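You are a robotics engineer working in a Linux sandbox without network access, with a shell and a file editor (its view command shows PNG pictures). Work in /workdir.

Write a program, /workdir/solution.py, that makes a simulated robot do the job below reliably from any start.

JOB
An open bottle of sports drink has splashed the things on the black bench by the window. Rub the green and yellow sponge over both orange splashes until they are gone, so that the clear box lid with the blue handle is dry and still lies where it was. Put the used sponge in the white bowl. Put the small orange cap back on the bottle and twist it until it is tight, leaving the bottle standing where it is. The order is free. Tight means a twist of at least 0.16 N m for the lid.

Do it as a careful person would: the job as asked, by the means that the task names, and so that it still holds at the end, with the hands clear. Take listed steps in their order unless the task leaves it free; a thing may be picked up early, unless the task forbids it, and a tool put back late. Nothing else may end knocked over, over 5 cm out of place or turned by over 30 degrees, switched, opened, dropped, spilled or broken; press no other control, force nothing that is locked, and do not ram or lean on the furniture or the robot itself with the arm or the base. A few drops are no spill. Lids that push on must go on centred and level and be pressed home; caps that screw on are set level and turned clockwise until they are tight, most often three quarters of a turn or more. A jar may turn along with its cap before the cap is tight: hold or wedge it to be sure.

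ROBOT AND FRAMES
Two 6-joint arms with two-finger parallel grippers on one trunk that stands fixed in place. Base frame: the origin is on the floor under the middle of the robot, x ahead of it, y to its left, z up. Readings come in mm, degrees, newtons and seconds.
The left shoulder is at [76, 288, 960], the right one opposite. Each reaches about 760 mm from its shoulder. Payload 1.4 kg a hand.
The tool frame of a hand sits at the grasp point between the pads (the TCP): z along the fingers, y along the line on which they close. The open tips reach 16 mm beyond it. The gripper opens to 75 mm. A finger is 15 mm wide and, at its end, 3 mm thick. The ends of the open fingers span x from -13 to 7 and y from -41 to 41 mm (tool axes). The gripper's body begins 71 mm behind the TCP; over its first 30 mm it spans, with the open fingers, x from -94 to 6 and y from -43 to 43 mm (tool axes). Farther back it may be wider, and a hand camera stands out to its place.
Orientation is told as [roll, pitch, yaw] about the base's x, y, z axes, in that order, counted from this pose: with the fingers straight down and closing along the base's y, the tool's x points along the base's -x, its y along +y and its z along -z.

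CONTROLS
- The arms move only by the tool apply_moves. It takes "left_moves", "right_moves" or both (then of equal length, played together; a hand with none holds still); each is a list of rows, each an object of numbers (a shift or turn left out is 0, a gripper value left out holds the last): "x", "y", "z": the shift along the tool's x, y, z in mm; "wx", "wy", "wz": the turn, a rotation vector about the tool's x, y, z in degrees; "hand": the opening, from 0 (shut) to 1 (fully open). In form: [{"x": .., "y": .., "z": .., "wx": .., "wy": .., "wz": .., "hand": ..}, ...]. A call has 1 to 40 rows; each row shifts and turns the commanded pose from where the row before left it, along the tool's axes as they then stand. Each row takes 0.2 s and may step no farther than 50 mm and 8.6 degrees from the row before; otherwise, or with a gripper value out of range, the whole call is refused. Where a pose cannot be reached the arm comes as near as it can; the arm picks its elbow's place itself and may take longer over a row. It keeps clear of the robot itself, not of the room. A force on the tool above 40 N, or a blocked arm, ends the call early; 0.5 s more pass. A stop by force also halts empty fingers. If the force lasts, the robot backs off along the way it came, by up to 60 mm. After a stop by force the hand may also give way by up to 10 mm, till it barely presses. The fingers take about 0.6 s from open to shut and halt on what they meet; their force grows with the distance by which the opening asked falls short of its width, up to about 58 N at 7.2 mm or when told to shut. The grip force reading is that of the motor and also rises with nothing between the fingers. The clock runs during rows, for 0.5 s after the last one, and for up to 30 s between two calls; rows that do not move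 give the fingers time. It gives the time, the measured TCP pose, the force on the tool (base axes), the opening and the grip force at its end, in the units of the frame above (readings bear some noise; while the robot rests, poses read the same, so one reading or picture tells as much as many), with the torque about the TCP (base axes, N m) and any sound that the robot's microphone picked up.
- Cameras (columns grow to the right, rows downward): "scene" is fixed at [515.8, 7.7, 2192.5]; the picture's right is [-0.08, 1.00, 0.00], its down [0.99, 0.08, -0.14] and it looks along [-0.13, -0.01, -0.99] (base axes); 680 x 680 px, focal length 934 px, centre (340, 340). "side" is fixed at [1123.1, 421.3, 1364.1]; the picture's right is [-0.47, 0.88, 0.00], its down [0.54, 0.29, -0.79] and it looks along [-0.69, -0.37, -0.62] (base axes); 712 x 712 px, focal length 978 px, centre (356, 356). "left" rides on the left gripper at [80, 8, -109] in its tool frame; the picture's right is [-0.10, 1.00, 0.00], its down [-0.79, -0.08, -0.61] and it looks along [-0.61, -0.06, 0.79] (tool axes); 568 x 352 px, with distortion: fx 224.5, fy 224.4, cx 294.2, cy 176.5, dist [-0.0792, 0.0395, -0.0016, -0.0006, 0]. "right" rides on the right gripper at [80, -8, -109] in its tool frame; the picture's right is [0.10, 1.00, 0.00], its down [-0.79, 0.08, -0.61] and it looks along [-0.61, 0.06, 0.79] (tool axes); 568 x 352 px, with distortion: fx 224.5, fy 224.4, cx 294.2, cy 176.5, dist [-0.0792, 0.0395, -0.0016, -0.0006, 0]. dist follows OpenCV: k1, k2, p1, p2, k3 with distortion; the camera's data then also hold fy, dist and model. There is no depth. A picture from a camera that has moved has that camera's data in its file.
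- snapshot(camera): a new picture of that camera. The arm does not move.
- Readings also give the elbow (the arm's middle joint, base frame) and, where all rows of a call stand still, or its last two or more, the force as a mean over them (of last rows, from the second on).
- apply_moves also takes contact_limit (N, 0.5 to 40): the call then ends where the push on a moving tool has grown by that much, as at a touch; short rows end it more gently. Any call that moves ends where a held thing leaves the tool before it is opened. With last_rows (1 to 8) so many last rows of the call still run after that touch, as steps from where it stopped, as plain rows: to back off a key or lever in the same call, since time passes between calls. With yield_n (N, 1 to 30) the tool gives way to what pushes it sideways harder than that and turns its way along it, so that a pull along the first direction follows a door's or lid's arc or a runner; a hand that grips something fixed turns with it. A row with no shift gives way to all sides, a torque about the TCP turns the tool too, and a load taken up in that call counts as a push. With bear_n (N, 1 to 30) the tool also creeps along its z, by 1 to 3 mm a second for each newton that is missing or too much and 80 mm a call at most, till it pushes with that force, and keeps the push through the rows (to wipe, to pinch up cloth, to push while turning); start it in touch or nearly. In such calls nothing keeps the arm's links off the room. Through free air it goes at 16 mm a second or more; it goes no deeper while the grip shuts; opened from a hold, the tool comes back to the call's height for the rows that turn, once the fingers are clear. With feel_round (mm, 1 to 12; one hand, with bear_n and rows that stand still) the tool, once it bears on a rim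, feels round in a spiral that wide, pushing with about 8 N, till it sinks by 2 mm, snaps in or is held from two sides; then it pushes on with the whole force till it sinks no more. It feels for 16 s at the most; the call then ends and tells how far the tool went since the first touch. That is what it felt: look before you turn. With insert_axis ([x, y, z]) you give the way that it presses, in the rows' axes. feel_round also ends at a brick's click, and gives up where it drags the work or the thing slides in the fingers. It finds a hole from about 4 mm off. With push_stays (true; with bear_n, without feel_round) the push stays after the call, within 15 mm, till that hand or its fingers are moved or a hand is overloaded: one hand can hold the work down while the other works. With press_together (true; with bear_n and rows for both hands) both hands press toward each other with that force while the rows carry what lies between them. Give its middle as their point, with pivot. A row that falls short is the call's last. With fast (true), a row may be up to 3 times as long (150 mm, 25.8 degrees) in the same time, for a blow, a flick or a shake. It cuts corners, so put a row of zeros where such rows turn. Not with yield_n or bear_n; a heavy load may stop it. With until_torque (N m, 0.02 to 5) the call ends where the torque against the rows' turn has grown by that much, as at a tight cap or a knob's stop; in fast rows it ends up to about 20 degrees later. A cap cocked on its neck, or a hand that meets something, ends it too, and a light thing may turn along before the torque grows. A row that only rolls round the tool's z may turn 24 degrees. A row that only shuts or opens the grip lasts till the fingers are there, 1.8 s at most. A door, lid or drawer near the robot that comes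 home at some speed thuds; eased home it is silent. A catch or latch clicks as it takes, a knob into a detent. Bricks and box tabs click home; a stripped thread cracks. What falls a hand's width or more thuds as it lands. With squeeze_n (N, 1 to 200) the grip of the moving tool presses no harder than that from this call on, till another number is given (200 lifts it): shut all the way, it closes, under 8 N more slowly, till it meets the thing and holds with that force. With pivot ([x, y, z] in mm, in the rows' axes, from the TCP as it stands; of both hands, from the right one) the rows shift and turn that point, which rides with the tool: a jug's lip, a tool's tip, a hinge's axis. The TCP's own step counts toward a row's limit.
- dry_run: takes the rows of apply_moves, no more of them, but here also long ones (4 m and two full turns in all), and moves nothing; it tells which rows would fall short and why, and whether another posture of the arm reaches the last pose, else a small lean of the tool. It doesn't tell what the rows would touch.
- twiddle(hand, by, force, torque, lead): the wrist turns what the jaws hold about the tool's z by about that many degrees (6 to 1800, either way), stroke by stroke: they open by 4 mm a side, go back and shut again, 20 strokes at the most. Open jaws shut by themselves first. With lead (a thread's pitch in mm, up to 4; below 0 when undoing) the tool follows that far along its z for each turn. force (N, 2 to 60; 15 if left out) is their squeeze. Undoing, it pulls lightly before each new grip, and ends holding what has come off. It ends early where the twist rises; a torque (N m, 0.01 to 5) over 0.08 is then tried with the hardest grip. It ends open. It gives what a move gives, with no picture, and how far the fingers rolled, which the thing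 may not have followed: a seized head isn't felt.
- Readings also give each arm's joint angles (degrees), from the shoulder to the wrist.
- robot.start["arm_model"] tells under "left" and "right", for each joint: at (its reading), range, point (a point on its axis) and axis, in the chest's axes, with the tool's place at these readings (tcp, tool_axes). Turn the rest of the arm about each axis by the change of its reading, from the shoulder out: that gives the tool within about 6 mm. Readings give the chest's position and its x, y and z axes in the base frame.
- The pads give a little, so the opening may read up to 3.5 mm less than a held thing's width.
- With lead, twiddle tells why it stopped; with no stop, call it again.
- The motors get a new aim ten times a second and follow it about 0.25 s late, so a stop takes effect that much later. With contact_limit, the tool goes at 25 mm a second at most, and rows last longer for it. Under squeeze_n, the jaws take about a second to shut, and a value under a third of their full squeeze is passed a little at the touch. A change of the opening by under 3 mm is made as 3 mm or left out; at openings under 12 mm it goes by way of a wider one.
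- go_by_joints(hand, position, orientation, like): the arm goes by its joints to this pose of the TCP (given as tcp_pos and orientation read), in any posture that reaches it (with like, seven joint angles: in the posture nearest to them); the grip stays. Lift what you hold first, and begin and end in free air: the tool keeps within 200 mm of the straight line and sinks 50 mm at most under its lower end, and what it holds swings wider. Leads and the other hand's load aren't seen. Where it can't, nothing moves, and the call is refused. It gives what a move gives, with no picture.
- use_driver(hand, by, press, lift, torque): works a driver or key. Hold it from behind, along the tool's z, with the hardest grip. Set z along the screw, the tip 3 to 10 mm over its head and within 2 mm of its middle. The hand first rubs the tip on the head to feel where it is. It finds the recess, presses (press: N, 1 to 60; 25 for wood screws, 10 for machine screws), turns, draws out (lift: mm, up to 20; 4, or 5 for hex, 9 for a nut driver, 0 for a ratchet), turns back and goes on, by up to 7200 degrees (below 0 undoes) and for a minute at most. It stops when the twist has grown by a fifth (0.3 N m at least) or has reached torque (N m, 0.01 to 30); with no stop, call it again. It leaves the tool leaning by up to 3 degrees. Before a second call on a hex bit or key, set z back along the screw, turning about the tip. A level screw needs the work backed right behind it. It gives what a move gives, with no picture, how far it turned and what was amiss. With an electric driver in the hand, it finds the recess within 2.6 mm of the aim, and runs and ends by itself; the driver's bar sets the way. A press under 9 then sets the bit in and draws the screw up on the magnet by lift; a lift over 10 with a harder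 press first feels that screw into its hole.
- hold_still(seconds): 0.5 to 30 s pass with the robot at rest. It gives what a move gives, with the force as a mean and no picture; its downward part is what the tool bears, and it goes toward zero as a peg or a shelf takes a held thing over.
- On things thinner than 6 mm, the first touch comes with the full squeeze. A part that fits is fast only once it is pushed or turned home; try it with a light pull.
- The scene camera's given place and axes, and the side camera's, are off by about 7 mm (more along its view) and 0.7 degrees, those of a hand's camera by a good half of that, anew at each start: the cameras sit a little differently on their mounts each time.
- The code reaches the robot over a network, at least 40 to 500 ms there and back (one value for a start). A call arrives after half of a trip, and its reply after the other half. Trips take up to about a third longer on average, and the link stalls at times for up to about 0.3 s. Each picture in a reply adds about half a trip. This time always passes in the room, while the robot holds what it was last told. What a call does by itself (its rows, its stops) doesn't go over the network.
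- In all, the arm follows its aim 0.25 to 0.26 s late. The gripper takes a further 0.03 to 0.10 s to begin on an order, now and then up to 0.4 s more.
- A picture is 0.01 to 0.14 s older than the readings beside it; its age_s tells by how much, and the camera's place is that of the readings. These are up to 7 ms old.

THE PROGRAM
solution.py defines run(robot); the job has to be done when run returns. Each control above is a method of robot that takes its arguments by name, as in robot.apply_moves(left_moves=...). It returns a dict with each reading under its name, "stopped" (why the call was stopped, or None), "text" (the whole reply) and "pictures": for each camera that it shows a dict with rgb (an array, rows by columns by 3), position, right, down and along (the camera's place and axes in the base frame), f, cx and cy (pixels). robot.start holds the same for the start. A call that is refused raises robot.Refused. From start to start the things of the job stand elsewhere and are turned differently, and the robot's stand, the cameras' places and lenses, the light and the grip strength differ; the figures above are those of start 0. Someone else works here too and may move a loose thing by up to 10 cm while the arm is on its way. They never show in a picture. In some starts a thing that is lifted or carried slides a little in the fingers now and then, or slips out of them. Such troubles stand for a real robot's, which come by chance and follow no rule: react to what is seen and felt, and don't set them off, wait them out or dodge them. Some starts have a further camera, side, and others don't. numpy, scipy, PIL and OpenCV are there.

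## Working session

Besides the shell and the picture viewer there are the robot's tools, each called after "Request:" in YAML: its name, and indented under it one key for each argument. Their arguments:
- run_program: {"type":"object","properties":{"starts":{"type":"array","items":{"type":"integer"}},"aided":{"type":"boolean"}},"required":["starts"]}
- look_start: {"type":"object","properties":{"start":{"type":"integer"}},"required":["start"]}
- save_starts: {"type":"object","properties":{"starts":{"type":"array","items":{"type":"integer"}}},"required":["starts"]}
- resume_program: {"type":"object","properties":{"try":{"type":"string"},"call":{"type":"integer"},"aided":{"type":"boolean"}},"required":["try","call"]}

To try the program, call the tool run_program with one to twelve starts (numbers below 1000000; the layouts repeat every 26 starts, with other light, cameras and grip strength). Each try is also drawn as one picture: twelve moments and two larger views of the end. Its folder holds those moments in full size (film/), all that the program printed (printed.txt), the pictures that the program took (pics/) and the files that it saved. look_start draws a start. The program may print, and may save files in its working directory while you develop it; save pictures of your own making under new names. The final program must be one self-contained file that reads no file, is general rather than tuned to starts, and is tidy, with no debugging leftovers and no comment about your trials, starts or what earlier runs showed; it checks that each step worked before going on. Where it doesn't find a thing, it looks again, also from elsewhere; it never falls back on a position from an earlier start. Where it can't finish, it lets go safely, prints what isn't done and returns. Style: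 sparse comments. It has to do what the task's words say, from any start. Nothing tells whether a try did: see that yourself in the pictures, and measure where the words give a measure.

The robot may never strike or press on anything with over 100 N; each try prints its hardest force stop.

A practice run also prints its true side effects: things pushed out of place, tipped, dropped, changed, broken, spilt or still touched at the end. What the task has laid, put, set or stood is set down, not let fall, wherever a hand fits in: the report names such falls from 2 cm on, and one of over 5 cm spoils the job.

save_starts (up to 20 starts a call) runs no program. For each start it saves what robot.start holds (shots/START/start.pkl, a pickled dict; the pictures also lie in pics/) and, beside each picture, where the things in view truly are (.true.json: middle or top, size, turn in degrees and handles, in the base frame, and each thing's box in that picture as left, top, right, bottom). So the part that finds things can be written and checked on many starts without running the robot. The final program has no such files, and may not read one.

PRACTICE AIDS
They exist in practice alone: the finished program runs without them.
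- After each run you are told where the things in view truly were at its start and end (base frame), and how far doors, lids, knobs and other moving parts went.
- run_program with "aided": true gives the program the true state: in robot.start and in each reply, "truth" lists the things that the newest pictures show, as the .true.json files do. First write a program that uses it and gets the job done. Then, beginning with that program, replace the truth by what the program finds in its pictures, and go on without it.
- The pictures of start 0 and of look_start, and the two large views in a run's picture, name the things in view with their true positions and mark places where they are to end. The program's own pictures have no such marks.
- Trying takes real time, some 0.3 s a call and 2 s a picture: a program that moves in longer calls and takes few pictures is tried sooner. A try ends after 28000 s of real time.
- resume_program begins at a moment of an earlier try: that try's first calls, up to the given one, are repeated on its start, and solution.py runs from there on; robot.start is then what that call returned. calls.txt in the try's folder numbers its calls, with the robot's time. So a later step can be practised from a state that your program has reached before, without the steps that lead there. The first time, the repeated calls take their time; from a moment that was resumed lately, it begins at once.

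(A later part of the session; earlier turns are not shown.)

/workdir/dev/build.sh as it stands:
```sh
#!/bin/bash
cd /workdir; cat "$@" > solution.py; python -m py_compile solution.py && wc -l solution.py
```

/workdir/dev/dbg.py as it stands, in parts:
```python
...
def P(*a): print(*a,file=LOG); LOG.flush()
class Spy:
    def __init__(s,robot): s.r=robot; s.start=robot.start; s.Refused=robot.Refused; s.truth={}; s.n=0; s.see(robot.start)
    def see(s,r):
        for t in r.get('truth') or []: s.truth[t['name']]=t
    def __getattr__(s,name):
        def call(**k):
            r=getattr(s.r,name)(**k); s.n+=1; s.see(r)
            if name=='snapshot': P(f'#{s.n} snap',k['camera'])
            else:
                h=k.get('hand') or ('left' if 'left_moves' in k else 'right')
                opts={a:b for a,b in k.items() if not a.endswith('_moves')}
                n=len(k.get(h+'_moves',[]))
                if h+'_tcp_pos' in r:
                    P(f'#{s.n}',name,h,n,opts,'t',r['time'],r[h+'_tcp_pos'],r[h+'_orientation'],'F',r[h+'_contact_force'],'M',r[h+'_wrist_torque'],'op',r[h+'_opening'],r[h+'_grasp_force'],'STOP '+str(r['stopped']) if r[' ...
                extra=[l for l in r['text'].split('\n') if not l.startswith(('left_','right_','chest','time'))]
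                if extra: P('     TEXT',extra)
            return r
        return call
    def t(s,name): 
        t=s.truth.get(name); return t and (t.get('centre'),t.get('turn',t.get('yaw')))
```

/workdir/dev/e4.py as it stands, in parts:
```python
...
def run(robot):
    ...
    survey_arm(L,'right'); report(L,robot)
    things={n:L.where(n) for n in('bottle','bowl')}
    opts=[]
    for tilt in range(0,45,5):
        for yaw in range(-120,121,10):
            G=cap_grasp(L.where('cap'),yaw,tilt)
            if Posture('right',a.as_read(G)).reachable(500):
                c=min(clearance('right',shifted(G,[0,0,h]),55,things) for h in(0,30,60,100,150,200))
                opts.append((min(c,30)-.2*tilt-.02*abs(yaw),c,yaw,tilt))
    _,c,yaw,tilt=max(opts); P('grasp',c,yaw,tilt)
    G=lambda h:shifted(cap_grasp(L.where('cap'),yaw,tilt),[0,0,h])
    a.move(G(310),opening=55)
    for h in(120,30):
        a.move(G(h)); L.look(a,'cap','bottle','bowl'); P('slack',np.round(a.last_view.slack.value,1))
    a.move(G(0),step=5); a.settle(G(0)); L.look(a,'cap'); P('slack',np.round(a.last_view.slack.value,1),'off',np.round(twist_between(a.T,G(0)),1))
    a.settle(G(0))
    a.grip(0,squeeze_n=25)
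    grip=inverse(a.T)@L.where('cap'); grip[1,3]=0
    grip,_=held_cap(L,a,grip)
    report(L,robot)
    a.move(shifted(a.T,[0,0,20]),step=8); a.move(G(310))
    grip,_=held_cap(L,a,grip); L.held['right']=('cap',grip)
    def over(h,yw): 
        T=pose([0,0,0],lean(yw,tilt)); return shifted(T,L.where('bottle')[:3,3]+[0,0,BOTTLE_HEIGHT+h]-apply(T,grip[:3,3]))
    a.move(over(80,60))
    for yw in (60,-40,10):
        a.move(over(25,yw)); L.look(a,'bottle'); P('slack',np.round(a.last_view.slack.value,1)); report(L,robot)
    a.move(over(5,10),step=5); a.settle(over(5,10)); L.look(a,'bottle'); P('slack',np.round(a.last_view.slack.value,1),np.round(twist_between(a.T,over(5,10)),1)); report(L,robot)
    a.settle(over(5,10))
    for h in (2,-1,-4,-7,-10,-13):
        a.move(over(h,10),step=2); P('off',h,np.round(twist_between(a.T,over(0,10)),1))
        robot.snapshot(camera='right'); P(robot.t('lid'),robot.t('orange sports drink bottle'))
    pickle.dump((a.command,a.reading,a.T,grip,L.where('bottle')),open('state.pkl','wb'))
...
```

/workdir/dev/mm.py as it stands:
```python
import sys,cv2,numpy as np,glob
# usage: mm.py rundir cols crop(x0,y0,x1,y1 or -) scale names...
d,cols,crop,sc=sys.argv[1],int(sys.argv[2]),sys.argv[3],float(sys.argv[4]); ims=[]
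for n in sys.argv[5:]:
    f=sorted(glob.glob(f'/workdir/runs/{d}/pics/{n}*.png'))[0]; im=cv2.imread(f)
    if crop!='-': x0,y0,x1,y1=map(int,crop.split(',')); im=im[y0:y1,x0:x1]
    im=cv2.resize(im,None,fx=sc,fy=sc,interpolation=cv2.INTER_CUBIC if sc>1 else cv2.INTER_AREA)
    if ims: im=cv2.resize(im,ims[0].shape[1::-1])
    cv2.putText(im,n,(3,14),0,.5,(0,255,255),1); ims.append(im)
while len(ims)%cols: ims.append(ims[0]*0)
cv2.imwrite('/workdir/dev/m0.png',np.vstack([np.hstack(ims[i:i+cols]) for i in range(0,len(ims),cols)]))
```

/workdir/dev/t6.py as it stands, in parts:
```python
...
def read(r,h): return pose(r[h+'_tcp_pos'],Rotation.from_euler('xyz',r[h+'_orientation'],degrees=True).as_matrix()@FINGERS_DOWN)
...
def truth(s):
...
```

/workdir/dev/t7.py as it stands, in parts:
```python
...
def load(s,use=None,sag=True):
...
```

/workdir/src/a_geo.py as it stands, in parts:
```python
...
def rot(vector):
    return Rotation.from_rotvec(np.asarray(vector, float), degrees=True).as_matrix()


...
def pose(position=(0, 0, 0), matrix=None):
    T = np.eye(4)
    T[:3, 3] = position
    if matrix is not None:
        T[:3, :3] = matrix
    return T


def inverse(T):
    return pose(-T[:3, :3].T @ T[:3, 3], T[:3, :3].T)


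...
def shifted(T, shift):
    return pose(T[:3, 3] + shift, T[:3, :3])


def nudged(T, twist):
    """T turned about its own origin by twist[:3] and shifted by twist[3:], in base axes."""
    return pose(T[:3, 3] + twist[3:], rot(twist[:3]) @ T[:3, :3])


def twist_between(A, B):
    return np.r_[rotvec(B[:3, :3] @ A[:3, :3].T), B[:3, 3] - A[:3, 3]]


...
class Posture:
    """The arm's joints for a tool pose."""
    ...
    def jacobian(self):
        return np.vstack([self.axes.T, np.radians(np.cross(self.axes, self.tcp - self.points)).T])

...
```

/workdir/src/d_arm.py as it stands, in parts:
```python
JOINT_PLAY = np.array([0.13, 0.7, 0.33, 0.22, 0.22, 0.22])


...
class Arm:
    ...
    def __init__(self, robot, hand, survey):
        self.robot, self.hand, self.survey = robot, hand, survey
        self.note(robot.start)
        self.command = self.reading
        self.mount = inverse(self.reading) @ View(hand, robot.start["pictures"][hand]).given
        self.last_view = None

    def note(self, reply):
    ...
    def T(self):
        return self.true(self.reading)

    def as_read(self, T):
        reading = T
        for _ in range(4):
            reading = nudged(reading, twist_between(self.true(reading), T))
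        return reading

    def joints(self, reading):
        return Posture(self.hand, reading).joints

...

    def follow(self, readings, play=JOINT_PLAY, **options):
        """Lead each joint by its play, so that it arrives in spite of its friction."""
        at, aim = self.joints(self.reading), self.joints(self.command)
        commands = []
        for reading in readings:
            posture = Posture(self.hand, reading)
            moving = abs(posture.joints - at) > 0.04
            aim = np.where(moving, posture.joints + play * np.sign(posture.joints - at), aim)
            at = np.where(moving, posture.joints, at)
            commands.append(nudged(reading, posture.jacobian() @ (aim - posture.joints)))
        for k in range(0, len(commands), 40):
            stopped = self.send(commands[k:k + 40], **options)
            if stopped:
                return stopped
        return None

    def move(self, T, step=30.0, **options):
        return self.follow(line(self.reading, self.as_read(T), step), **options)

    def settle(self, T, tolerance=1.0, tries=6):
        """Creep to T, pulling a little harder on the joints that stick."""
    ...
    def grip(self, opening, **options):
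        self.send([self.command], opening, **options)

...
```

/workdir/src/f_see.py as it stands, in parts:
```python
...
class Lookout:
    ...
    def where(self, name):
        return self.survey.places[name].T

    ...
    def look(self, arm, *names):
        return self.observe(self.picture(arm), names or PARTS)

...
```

View /workdir/dev/m0.png

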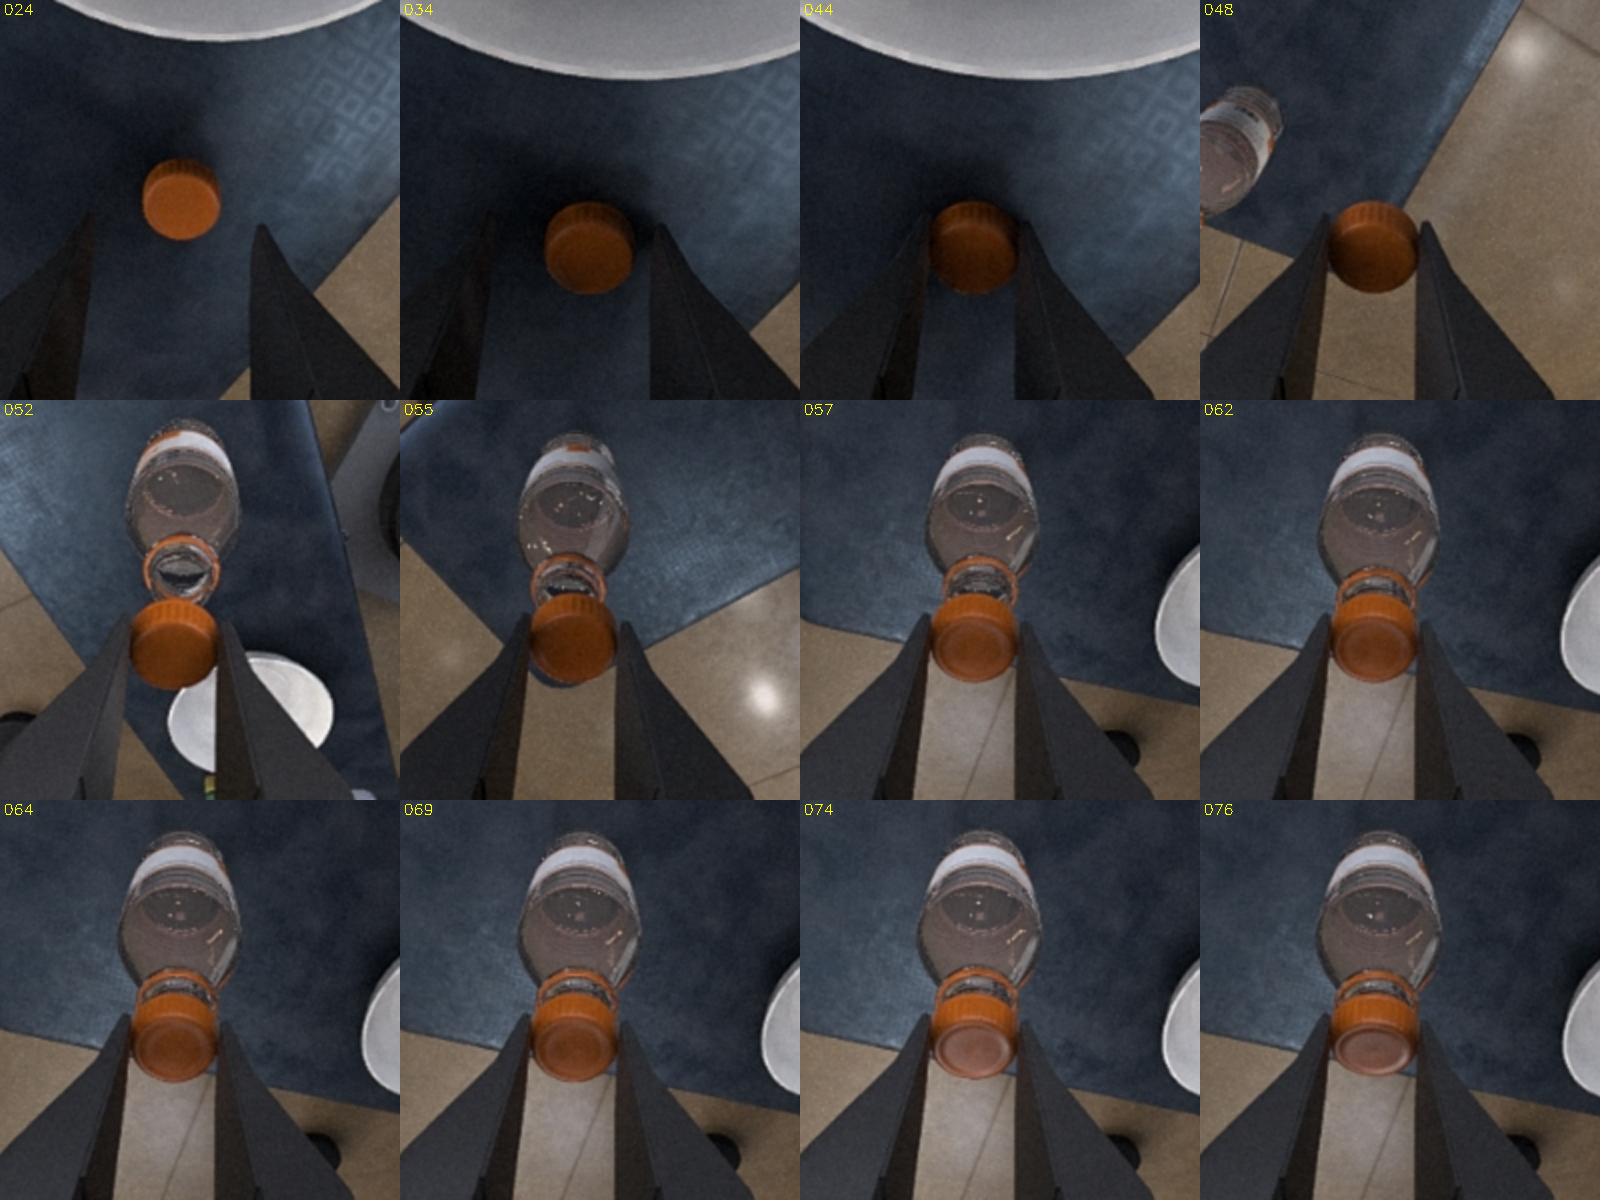

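```bash
cd /workdir; df -h . | tail -1; cat runs/006_start24/pics/034_right.json; ls runs/006_start24; head -c 1200 runs/006_start24/calls.txt; python dev/mm.py 006_start24 3 240,90,340,200 5 024 034 048 052 057 064; grep -v "cand\|^#.*snap\|joints allow\|^places\|^left\|^right" runs/006_start19/log.txt | cut -c1-200 | tail -62
```

```text
/dev/vda        252G  1.9G   80G   3% /
{"position": [448.2, -126.4, 570.0], "right": [0.9077, 0.4161, -0.054], "down": [0.3685, -0.7294, 0.5763], "along": [0.2004, -0.543, -0.8155], "f": 224.5, "cx": 294.2, "cy": 176.5, "fy": 224.4, "dist": [-0.0792, 0.0395, -0.0016, -0.0006, 0], "model": "radial", "age_s": 0.104}calls.txt
film
film.png
log.txt
pics
printed.txt
solution.py
state.pkl
1 3.0 s apply_moves
2 5.4 s apply_moves
3 6.2 s apply_moves
4 6.2 s snapshot
5 7.4 s apply_moves
6 7.5 s snapshot
7 8.7 s apply_moves
8 11.9 s apply_moves
9 11.9 s snapshot
10 16.4 s apply_moves
11 16.5 s snapshot
12 22.9 s apply_moves
13 23.0 s snapshot
14 26.7 s apply_moves
15 26.7 s snapshot
16 31.4 s apply_moves
17 34.0 s apply_moves
18 34.1 s snapshot
19 36.1 s apply_moves
20 36.2 s snapshot
21 38.9 s apply_moves
22 39.9 s apply_moves
23 40.9 s apply_moves
24 41.8 s apply_moves
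25 42.8 s apply_moves
26 43.8 s apply_moves
27 45.3 s apply_moves
28 45.4 s snapshot
29 47.0 s apply_moves
30 48.6 s apply_moves
31 49.6 s apply_moves
32 50.5 s apply_moves
33 52.1 s apply_moves
34 53.7 s apply_moves
35 55.6 s apply_moves
36 55.7 s snapshot
37 57.5 s apply_moves
38 60.7 s apply_moves
39 60.8 s snapshot
40 67.4 s apply_moves
41 69.0 s apply_moves
42 69.0 s snapshot
43 74.5 s apply_moves
44 74.5 s snapshot
45 77.8 s apply_moves
46 77.8 s snapshot
47 79.9 s apply_moves
48 80.8 s apply_moves
49 81.8 s apply_moves
50 81.9 s snapshot
51 83.5 s apply_moves
52 83.6 s snapshot
53 85.4 s apply_moves
54 85.4 s snapshot
55 87.4 s apply_moves
56 87.5 s snapshot
57 89.7 s apply_moves
58 89.8 s snapshslack [-0.   0.  -0.  -0.5 -0.1  0.1]
#19 apply_moves right 6 {} t 33.5 [518.7, -201.6, 491.3] [0.5, -17.6, 0.8] F [-5.2, -0.8, 4.2] M [0.01, -0.01, -0.02] op 55.0 0.0 
    pred cap 1.0 40 40 [-0.   0.1 -0.4  5.7 -0.8 -5.5]
    pred bottle 0.0 0 0 [0. 0. 0. 0. 0. 0.]
    pred bowl 0.04 1 1 [-0.  -0.   0.   0.4 -0.1  0.3]
slack [ 0.   0.   0.  -0.5  0.4  0.3]
#21 apply_moves right 10 {} t 36.4 [520.4, -202.5, 459.7] [0.8, -17.7, 0.6] F [-5.7, 0.1, 4.7] M [-0.02, -0.02, -0.09] op 55.0 0.2 
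#22 apply_moves right 2 {} t 37.4 [521.1, -202.2, 459.0] [0.8, -17.6, 0.6] F [-5.3, -0.8, 4.2] M [0.01, -0.01, 0.01] op 55.0 0.1 
#23 apply_moves right 2 {} t 38.4 [520.2, -201.4, 460.0] [0.8, -17.2, 1.0] F [5.8, 0.4, -5.7] M [-0.01, 0.02, 0.05] op 55.0 0.1 
#24 apply_moves right 2 {} t 39.5 [520.3, -202.7, 459.2] [0.6, -17.6, 0.7] F [-3.9, -1.9, 2.2] M [0.03, -0.07, 0.0] op 55.0 0.1 
#25 apply_moves right 2 {} t 40.5 [523.0, -202.1, 460.2] [1.0, -17.7, 0.6] F [-4.7, -0.9, 5.2] M [-0.01, -0.05, -0.02] op 55.0 0.1 
#26 apply_moves right 2 {} t 41.5 [525.0, -200.8, 461.5] [0.8, -18.0, 0.8] F [4.0, 1.2, -3.1] M [0.01, 0.04, 0.0] op 55.0 0.1 
#27 apply_moves right 5 {} t 43.2 [520.4, -202.9, 459.1] [0.7, -17.6, 0.7] F [3.7, 1.3, -4.9] M [0.01, 0.05, -0.03] op 55.0 0.0 
    pred cap 0.95 38 40 [-0.1 -0.3 -0.3  5.9  0.3 -3.9]
slack [ 0.   0.   0.  -0.6 -0.   0.3] off [0.1 0.2 0.1 2.1 1.6 0.4]
#29 apply_moves right 2 {} t 44.3 [522.5, -201.1, 460.0] [0.9, -17.5, 1.0] F [-9.0, -1.0, 7.7] M [0.03, -0.05, 0.04] op 55.0 0.0 
#30 apply_moves right 1 {'squeeze_n': 25} t 46.5 [522.4, -201.4, 459.5] [0.9, -17.1, 1.0] F [-3.4, -0.4, 3.8] M [-0.01, -0.03, -0.02] op 30.8 22.6 
held 1.0 26 [-0.01 -0.14 22.53] [-0.368  0.003 -0.93 ] was [ 0.77  0.   19.87] [-0.336 -0.    -0.942]
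truth {'bowl': ([394.0, -59.0, 463.0], -91.0), 'sponge': ([492.0, 99.0, 456.0], None), 'bottle': ([373.0, -312.0, 546.0], 81.0), 'cap': ([530.0, -201.0, 447.0], 90.0), 'lid': ([470.0, 330.0, 447.0], 9
#32 apply_moves right 6 {} t 48.5 [520.1, -201.3, 476.9] [0.9, -16.9, 1.1] F [5.0, 1.2, -4.9] M [0.0, 0.01, 0.02] op 30.8 22.3 
#33 apply_moves right 13 {} t 51.7 [519.4, -202.4, 768.0] [0.7, -17.0, 0.9] F [0.0, -1.1, -2.4] M [0.05, -0.07, 0.03] op 30.5 21.1 
held 1.0 27 [-0.53 -0.09 23.83] [-0.355  0.008 -0.935] was [-0.01 -0.14 22.53] [-0.368  0.003 -0.93 ]
#35 apply_moves right 15 {} t 55.5 [369.2, -315.9, 758.8] [2.6, -20.5, 59.7] F [2.8, 0.0, -1.6] M [-0.02, -0.01, -0.04] op 30.5 20.8 
#36 apply_moves right 5 {} t 57.1 [370.0, -316.3, 702.5] [2.8, -20.4, 59.6] F [0.5, 0.9, -1.2] M [-0.03, 0.08, -0.07] op 30.5 21.1 
    pred bottle 0.7 28 40 [-0.3 -0.2 -0.  -2.2 -1.8 -3.2]
slack [ 0.  -0.   0.   0.1  0.2  0.3]
truth {'bowl': ([394.0, -59.0, 463.0], -91.0), 'sponge': ([492.0, 99.0, 456.0], None), 'bottle': ([373.0, -312.0, 546.0], 81.0), 'cap': ([374.0, -311.0, 688.0], 141.0), 'lid': ([470.0, 330.0, 447.0], 
#38 apply_moves right 23 {} t 62.5 [364.3, -304.2, 697.5] [-0.6, -16.8, -38.9] F [-2.2, -0.8, 1.2] M [0.06, -0.01, 0.04] op 30.2 22.5 
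    pred bottle 0.78 28 36 [ 0.5  0.1 -0.   0.1 -0.5  3. ]
slack [ 0.   0.   0.  -0.3  1.4 -1. ]
truth {'bowl': ([394.0, -59.0, 463.0], -91.0), 'sponge': ([492.0, 99.0, 456.0], None), 'bottle': ([373.0, -312.0, 546.0], 81.0), 'cap': ([371.0, -310.0, 682.0], 40.0), 'lid': ([470.0, 330.0, 447.0], 9
#40 apply_moves right 13 {} t 65.9 [364.2, -312.9, 700.5] [1.6, -18.2, 9.9] F [-0.6, 1.8, -2.4] M [0.0, 0.0, -0.05] op 30.2 22.7 
    pred bottle 0.82 33 40 [-0.1  0.7 -0.1 -0.8 -0.7 -1.3]
slack [ 0.  -0.   0.  -0.2  0.5 -0. ]
truth {'bowl': ([394.0, -59.0, 463.0], -91.0), 'sponge': ([492.0, 99.0, 456.0], None), 'bottle': ([373.0, -312.0, 546.0], 81.0), 'cap': ([372.0, -312.0, 685.0], 89.0), 'lid': ([470.0, 330.0, 447.0], 9
#42 apply_moves right 8 {} t 68.2 [362.6, -312.4, 678.3] [2.0, -18.1, 9.8] F [-1.2, 0.3, 3.1] M [-0.03, 0.06, -0.02] op 30.2 22.3 
#43 apply_moves right 2 {} t 69.2 [365.2, -312.7, 680.1] [1.9, -18.4, 9.8] F [0.0, 0.9, -3.3] M [-0.01, -0.09, 0.01] op 30.2 22.6 
    pred bottle 0.96 26 27 [ 0.  -0.1  0.3  0.2 -0.6  2.2]
slack [ 0.   0.   0.  -0.5  0.3 -0.6] [-0.2  0.   0.2 -0.1 -0.1  1. ]
truth {'bowl': ([394.0, -59.0, 463.0], -91.0), 'sponge': ([492.0, 99.0, 456.0], None), 'bottle': ([373.0, -312.0, 546.0], 81.0), 'cap': ([373.0, -312.0, 664.0], 89.0), 'lid': ([470.0, 330.0, 447.0], 9
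#45 apply_moves right 2 {} t 70.4 [366.5, -313.4, 681.4] [1.7, -18.7, 10.1] F [2.4, 0.9, -4.1] M [0.01, 0.04, -0.09] op 30.2 22.6 
#46 apply_moves right 2 {} t 71.4 [360.5, -312.8, 678.4] [1.6, -17.7, 10.2] F [-1.9, 0.1, 3.3] M [0.03, -0.07, 0.04] op 30.2 22.9 
#47 apply_moves right 5 {} t 73.2 [365.3, -313.8, 680.7] [1.8, -18.5, 9.8] F [3.7, 1.6, -2.8] M [-0.05, 0.11, -0.07] op 30.2 22.6 
#48 apply_moves right 5 {} t 74.8 [365.8, -313.0, 677.5] [1.8, -18.7, 10.1] F [-1.3, -0.6, 1.2] M [-0.06, 0.02, -0.04] op 30.2 22.5 
off 2 [-0.1  0.3 -0.  -0.8 -0.1 -1.7]
([374.0, -312.0, 662.0], 90.0) ([373.0, -312.0, 546.0], 81.0)
#50 apply_moves right 5 {} t 76.6 [364.5, -312.7, 674.0] [1.6, -18.4, 10.2] F [-1.7, 0.8, 1.3] M [-0.03, 0.07, 0.01] op 30.2 23.0 
off -1 [ 0.2  0.  -0.1  0.4 -0.4  1.8]
([372.0, -313.0, 659.0], 90.0) ([373.0, -312.0, 546.0], 81.0)
#52 apply_moves right 5 {} t 78.3 [364.5, -312.6, 670.1] [1.9, -18.3, 10.1] F [-2.7, 0.2, 2.8] M [0.04, 0.09, 0.01] op 30.2 22.7 
off -4 [-0.1 -0.1 -0.1  0.3 -0.5  5.6]
([373.0, -312.0, 655.0], 90.0) ([373.0, -312.0, 546.0], 81.0)
#54 apply_moves right 2 {} t 79.5 [365.0, -313.4, 668.7] [1.6, -18.4, 10.2] F [-1.6, 0.7, 4.0] M [0.02, 0.01, 0.04] op 30.2 22.9 
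off -7 [ 0.2  0.  -0.1 -0.2  0.3  7. ]
([373.0, -313.0, 653.0], 90.0) ([373.0, -312.0, 547.0], 81.0)
#56 apply_moves right 5 {} t 81.2 [366.8, -313.0, 668.4] [1.7, -18.8, 10.0] F [-2.0, -0.5, 7.7] M [-0.13, 0.08, 0.04] op 30.2 22.4 
off -10 [-0.   0.4  0.1 -2.  -0.1  7.2]
([375.0, -312.0, 653.0], 90.0) ([374.0, -312.0, 547.0], 81.0)
#58 apply_moves right 7 {} t 83.4 [371.1, -313.6, 668.6] [1.6, -19.7, 10.0] F [-1.6, 1.4, 10.1] M [-0.09, 0.05, -0.03] op 30.2 22.5 
off -13 [-0.1  1.3  0.1 -6.2  0.5  6.9]
([380.0, -312.0, 654.0], 90.0) ([377.0, -312.0, 547.0], 81.0)
{'name': 'lid', 'centre': [380.0, -312.0, 654.0], 'size': [32.0, 32.0, 13.0], 'yaw': 90.0, 'tilt': 2, 'foot_top_z': [646.0, 661.0]} {'name': 'orange sports drink bottle', 'centre': [377.0, -312.0, 547
```

View /workdir/dev/m0.png

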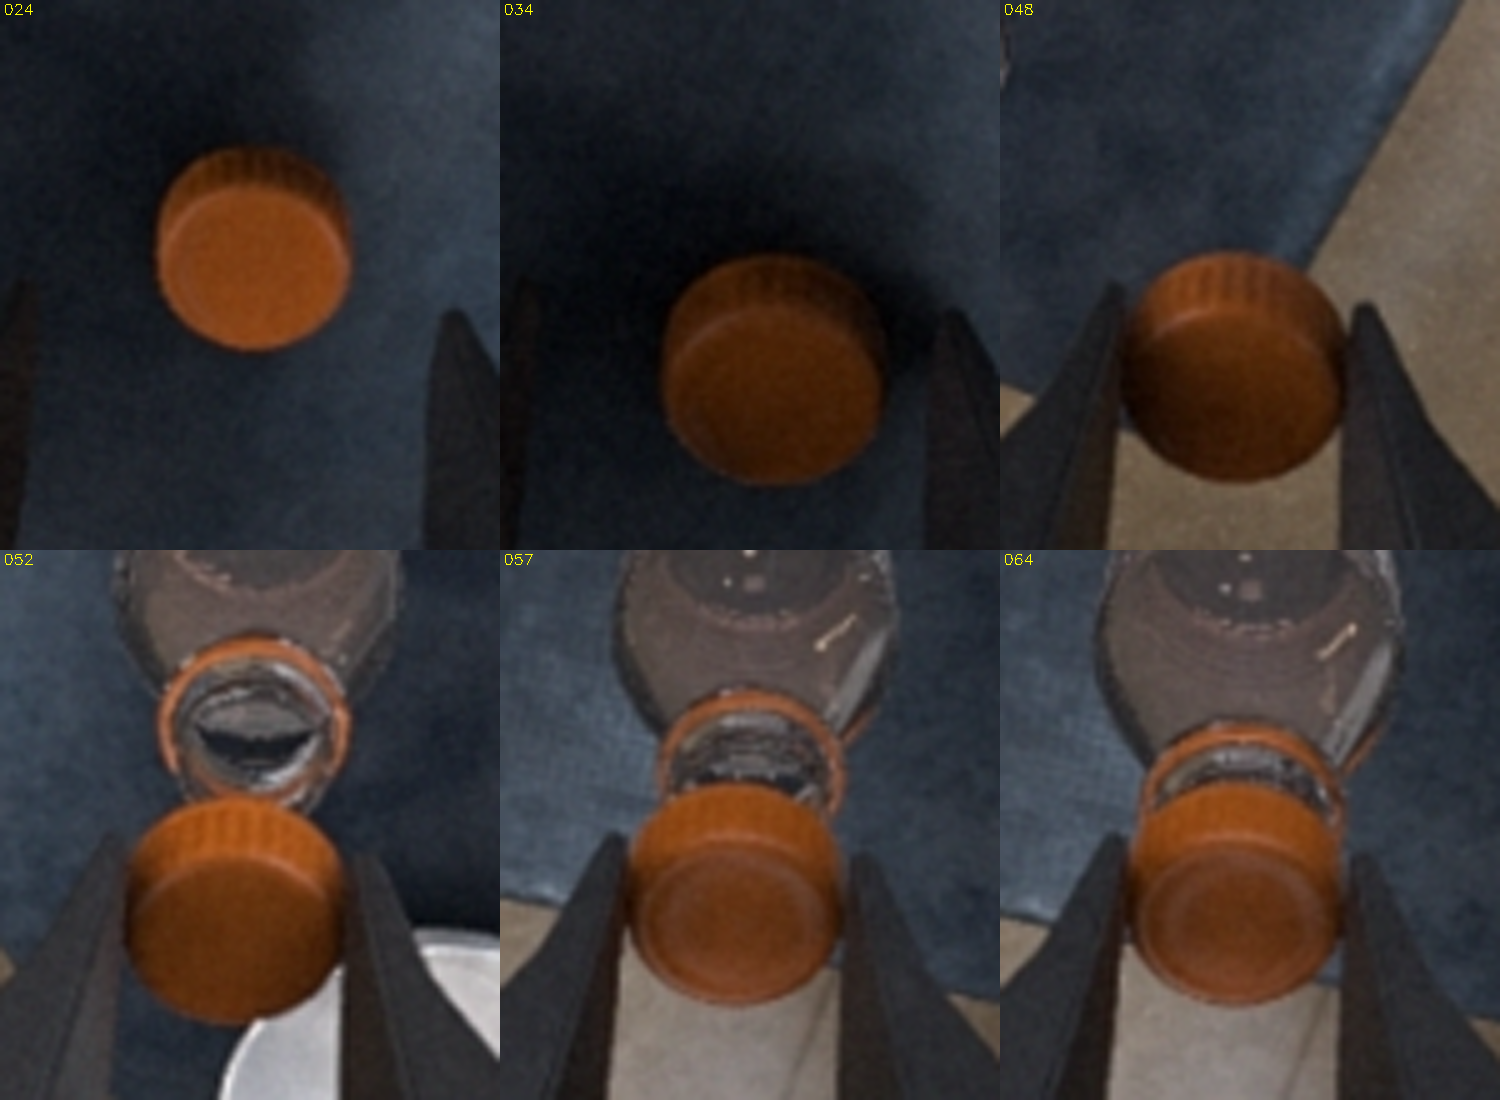

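```bash
cd /workdir/dev; cat > t13.py <<'EOF'
from t6 import *
for s in (24,19,16,7):
  for hh in('right','left'):
    L=pickle.load(open(f'/workdir/runs/004_start{s}/log.pkl','rb')); X=[];Y=[]
    for tag,r in L:
        if tag[0]=='go' and tag[1]==hh:
            h=tag[1]; C=pose(*tag[2]); R=read(r,h)
            if any('out of reach' in k for k in r): break
            p=Posture(h,R); J=p.jacobian()
            tau=J[:3].T@np.array(r[h+'_wrist_torque'])+np.degrees(J[3:].T)@np.array(r[h+'_contact_force'])/1000
            X.append(np.radians(Posture(h,C).joints-p.joints)); Y.append(tau)
    X=np.array(X);Y=np.array(Y)
    k=[np.polyfit(X[:,j],Y[:,j],1) for j in range(6)]
    print(s,hh,np.round([a[0] for a in k],1),'corr',np.round([np.corrcoef(X[:,j],Y[:,j])[0,1] for j in range(6)],2),'tau sd',np.round(Y.std(0),2))
EOF
python t13.py
```

```text
24 right [ -15.9   36.3 -145.2  109.1    6.2   -2.2] corr [-0.23  0.8  -0.81  0.64  0.32 -0.15] tau sd [0.26 0.52 1.64 1.21 0.11 0.08]
24 left [-54.9 -28.8 -74.7  22.6  -2.5  -1.4] corr [-0.77 -0.49 -0.47  0.2  -0.13 -0.06] tau sd [0.19 0.67 0.97 0.7  0.11 0.09]
19 right [ -15.8   30.5 -142.3  117.7    2.1    6.5] corr [-0.19  0.66 -0.71  0.63  0.12  0.36] tau sd [0.25 0.48 1.58 1.18 0.1  0.08]
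19 left [ -6.    3.  -56.7   6.2  -1.9   1. ] corr [-0.14  0.07 -0.46  0.06 -0.14  0.09] tau sd [0.15 0.44 0.99 0.67 0.08 0.06]
16 right [ -55.6   30.6 -168.8  150.9    7.9   -3.8] corr [-0.46  0.82 -0.85  0.79  0.32 -0.26] tau sd [0.25 0.46 1.58 1.17 0.1  0.08]
16 left [  -0.5   -2.7 -175.8  101.6   -6.4   -1.9] corr [-0.01 -0.05 -0.75  0.46 -0.25 -0.11] tau sd [0.24 0.59 1.38 0.97 0.14 0.09]
7 right [ -35.9   30.9 -158.6  174.4  -16.2    2.9] corr [-0.37  0.83 -0.74  0.72 -0.58  0.12] tau sd [0.23 0.45 1.63 1.18 0.11 0.1 ]
7 left [ -47.5  -30.6 -150.7   71.5   -1.2   -7.1] corr [-0.67 -0.56 -0.68  0.51 -0.04 -0.49] tau sd [0.27 0.57 1.09 0.76 0.14 0.09]
```

```bash
cd /workdir/dev; cat > t13.py <<'EOF'
from t6 import *
D=[]
for s in (24,19,16,7):
  for hh in('right','left'):
    L=pickle.load(open(f'/workdir/runs/004_start{s}/log.pkl','rb'))
    for tag,r in L:
        if tag[0]=='go' and tag[1]==hh:
            h=tag[1]; C=pose(*tag[2]); R=read(r,h)
            if any('out of reach' in k for k in r): break
            p=Posture(h,R); J=p.jacobian()
            D.append((np.degrees(J[3:])/1000,J[:3],np.radians(Posture(h,C).joints-p.joints),np.array(r[h+'_contact_force']),np.array(r[h+'_wrist_torque'])))
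def fit(name,f,y):
    A=np.vstack([f(Jv,Jw)*dq for Jv,Jw,dq,F,M in D]); b=np.concatenate([y(d) for d in D])
    k=np.linalg.lstsq(A,b,rcond=None)[0]; print(name,np.round(k,1),'res',np.round((A@k-b).std(),3),'sd',np.round(b.std(),3))
fit('pinv',lambda Jv,Jw:np.linalg.pinv(Jv.T),lambda d:d[3])
fit('first3',lambda Jv,Jw:np.c_[np.linalg.inv(Jv[:,:3].T),np.zeros((3,3))],lambda d:d[3])
fit('6d',lambda Jv,Jw:np.linalg.inv(np.vstack([Jv,Jw]).T)[:3],lambda d:d[3])
fit('6d M',lambda Jv,Jw:np.linalg.inv(np.vstack([Jv,Jw]).T)[3:],lambda d:d[4])
fit('wrist M',lambda Jv,Jw:np.c_[np.zeros((3,3)),np.linalg.inv(Jw[:,3:].T)],lambda d:d[4])
EOF
python t13.py
```

```text
pinv [ -26.   -40.4 -217.3  -67.    65.1  275.6] res 1.981 sd 2.793
first3 [-27.6 -32.6 -68.6   0.    0.    0. ] res 2.053 sd 2.793
6d [-23.9 -61.3 -38.7   5.1 -40.5  -4.1] res 1.602 sd 2.793
6d M [ 4.9  0.2 -3.1  0.2 -3.8 -7.1] res 0.038 sd 0.05
wrist M [ 0.   0.  -0.  -3.5 -5.5 -7.7] res 0.039 sd 0.05
```

```bash
cd /workdir; python - <<'EOF'
s=open('src/d_arm.py').read()
s=s.replace("JOINT_PLAY = np.array([0.13, 0.7, 0.33, 0.22, 0.22, 0.22])","JOINT_PLAY = np.array([0.13, 0.7, 0.33, 0.22, 0.22, 0.22])\nJOINT_STIFFNESS = np.radians([80.0, 80.0, 80.0, 10.0, 10.0, 10.0])")
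a=s.index("    def follow"); b=s.index("        for k in range(0, len(commands), 40)")
s=s[:a]+'''    def follow(self, readings, play=JOINT_PLAY, push=(0, 0, 0), **options):
        """Lead each joint by its play, so that it arrives in spite of its friction, and by its share of the push."""
        at, aim = self.joints(self.reading), self.joints(self.command) - self.bend
        commands, bend = [], self.bend
        for k, reading in enumerate(readings):
            posture = Posture(self.hand, reading)
            J = posture.jacobian()
            moving = abs(posture.joints - at) > 0.04
            aim = np.where(moving, posture.joints + play * np.sign(posture.joints - at), aim)
            at = np.where(moving, posture.joints, at)
            wanted = np.degrees(J[3:].T @ push) / 1000 / JOINT_STIFFNESS
            self.bend = bend + (wanted - bend) * min(1, (k + 1) / min(4, len(readings)))
            commands.append(nudged(reading, J @ (aim + self.bend - posture.joints)))
'''+s[b:]
s=s.replace("        self.last_view = None\n","        self.last_view, self.bend = None, np.zeros(6)\n",1)
open('src/d_arm.py','w').write(s)
s=open('dev/dbg.py').read()
s=s.replace("s.n=0; s.see(robot.start)","s.n=0; s.see(robot.start); s.rec=open('rec.pkl','wb'); s.watch=[]; s.keep('start',{},robot.start)\n    def keep(s,name,k,r):\n        r=dict(r); r['pictures']={c:{a:b for a,b in p.items() if a!='rgb'} for c,p in r.get('pictures',{}).items()}\n        pickle.dump((name,k,r),s.rec); s.rec.flush()")
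s=s.replace("s.n+=1; s.see(r)","s.n+=1; s.see(r); s.keep(name,k,r)")
s=s.replace("if not l.startswith(('left_','right_','chest','time'))]","if not l.startswith(('left_','right_','chest','time')) and 'joints allow' not in l]")
s=s.replace("            return r\n","            if s.watch and name!='snapshot': P('        TRUE',[(t['centre'],t.get('yaw'),t.get('tilt')) for t in [s.truth.get(n) for n in s.watch] if t])\n            return r\n")
s=s.replace("(t.get('centre'),t.get('turn',t.get('yaw')))","(t.get('centre'),t.get('yaw'))")
open('dev/dbg.py','w').write(s)
s=open('dev/e4.py').read()
s=s[:s.index("    a.move(over(80,60))")]
s=s.replace("opts.append((min(c,30)-.2*tilt-.02*abs(yaw),c,yaw,tilt))","opts.append((min(c,30)-.2*abs(tilt-15)-.02*abs(yaw),c,yaw,tilt))")
s=s.replace("a.grip(0,squeeze_n=25)","a.grip(0,squeeze_n=40)")
s+='''    B=L.where('bottle'); y0=np.degrees(np.arctan2(B[1,3]+300,B[0,3]-60))
    a.move(over(80,y0))
    robot.watch=['lid','orange sports drink bottle']
    for yw in (y0-20,y0+40,y0+100):
        a.move(over(30,yw)); L.look(a,'bottle'); P('slack',np.round(a.last_view.slack.value,1))
    yw=y0+100; fix=np.zeros(3)
    for k in range(6):
        O=lambda h:shifted(over(h,yw),fix)
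        a.move(O(5),step=5); a.settle(O(5),1.0,3); L.look(a,'bottle'); P('hover off',np.round(twist_between(a.T,over(0,yw)),1))
        d=np.array(robot.truth['orange sports drink bottle']['centre'])-robot.truth['lid']['centre']
        if k: 
            fix=fix+np.r_[d[:2],0]+np.r_[(a.T-O(5))[:2,3],0]; P('fix',fix)
        a.move(O(-8),step=2); P('down off',np.round(twist_between(a.T,over(0,yw)),1)); robot.snapshot(camera='right')
        if robot.truth['lid']['centre'][2]<656: break
    import copy
    for v in L.survey.views: v.rgb=v.colour=v.clear=None
    L.survey.sights=[]
    pickle.dump((L.survey.joints['right'].value,a.command,a.reading,a.T,grip,L.where('bottle')),open('state.pkl','wb'))
    P('STATE',robot.n)
    def spin(T,deg,drop): 
        B=L.where('bottle'); return shifted(B@pose((0,0,0),rot([0,0,deg]))@inverse(B)@T,[0,0,-drop])
    T0=O(0); T0[2,3]=a.T[2,3]
    turned=0
    for stroke in range(4):
        z=a.T[2,3]
        for k in range(8):
            T0[2,3]=a.T[2,3]
            a.follow([a.as_read(spin(T0,-25*k-d,0)) for d in (5,10,15,20,25)],push=(0,0,-8))
            if abs(a.reply['right_wrist_torque'][2])>.3: break
        robot.snapshot(camera='right')
        if abs(a.reply['right_wrist_torque'][2])>.3: break
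        T0[2,3]=a.T[2,3]
        a.follow([a.as_read(spin(T0,-200,0))]*3)
        a.grip(44)
        a.follow([a.as_read(spin(T0,d,0)) for d in np.arange(-195,1,5)]); a.settle(T0); robot.snapshot(camera='right')
        a.grip(0,squeeze_n=200)
    a.follow([a.reading]*3); a.grip(55); a.move(shifted(a.T,[0,0,40]),step=10)
    robot.snapshot(camera='side')
'''
open('dev/e5.py','w').write(s)
EOF
dev/build.sh src/a_geo.py dev/dbg.py src/b_vis.py src/c_map.py src/d_arm.py src/e_room.py src/f_see.py dev/e5.py
```

```text
794 solution.py
```

Request:
run_program:
  starts: [24,19]
  aided: true

```text
start 24: the program ran to its end; ended at 267 s after 164 calls; force stops 0; side effects: sports drink/cap on the floor; sports drink is still touched; picture: runs/007_start24/film.png
truly, at the start (base frame, mm): sponge middle [474.0, 90.0, 456.0]; plastic bowl middle [420.0, -60.0, 463.0], turned 90.0 degrees; orange sports drink bottle middle [384.0, -312.0, 546.0], turned 50.0 degrees; lid middle [480.0, -200.0, 447.0], turned 90.0 degrees; bench box carry handle middle [433.0, 330.0, 458.0], turned to -0.0 degrees (shut 0.0, open 92.0); box lid middle [420.0, 330.0, 447.0], turned 90.0 degrees
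truly, at the end (base frame, mm): sponge middle [474.0, 90.0, 456.0]; plastic bowl middle [420.0, -60.0, 463.0], turned 90.0 degrees; orange sports drink bottle middle [373.0, -319.0, 581.0], turned 169.0 degrees; bench box carry handle middle [433.0, 330.0, 458.0], turned to -0.0 degrees (shut 0.0, open 92.0); box lid middle [420.0, 330.0, 447.0], turned 90.0 degrees; bench box right latch middle [247.0, 650.0, 559.0], turned to 148.0 degrees (shut 0.0, open 150.0)
truly, parts that move: bench box carry handle turns from 0 (shut) to 92 (open) degrees: -0 at the start, -0 to -0 on the way, -0 at the end; bench box right latch turns from 0 (shut) to 150 (open) degrees: 148 at the start, 148 to 148 on the way, 148 at the end

start 19: the program crashed; ended at 26 s after 15 calls; force stops 0; side effects: none; picture: runs/007_start19/film.png
truly, at the start (base frame, mm): sponge middle [492.0, 99.0, 456.0]; plastic bowl middle [394.0, -59.0, 463.0], turned -91.0 degrees; orange sports drink bottle middle [373.0, -312.0, 546.0], turned 81.0 degrees; lid middle [530.0, -200.0, 447.0], turned 90.0 degrees
truly, at the end (base frame, mm): sponge middle [492.0, 99.0, 456.0]; plastic bowl middle [394.0, -59.0, 463.0], turned -91.0 degrees; orange sports drink bottle middle [373.0, -312.0, 546.0], turned 81.0 degrees; lid middle [530.0, -200.0, 447.0], turned 90.0 degrees; bench box carry handle middle [483.0, 330.0, 458.0], turned to -0.0 degrees (shut 0.0, open 92.0); box lid middle [470.0, 330.0, 447.0], turned 90.0 degrees
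truly, parts that move: bench box carry handle turns from 0 (shut) to 92 (open) degrees: -0 at the start, -0 to -0 on the way, -0 at the end
Traceback (most recent call last):
  File "solution.py", line 734, in run
    things={n:L.where(n) for n in('bottle','bowl')}
              ~~~~~~~^^^
  File "solution.py", line 639, in where
    return self.survey.places[name].T
           ~~~~~~~~~~~~~~~~~~^^^^^^
KeyError: 'bottle'
```

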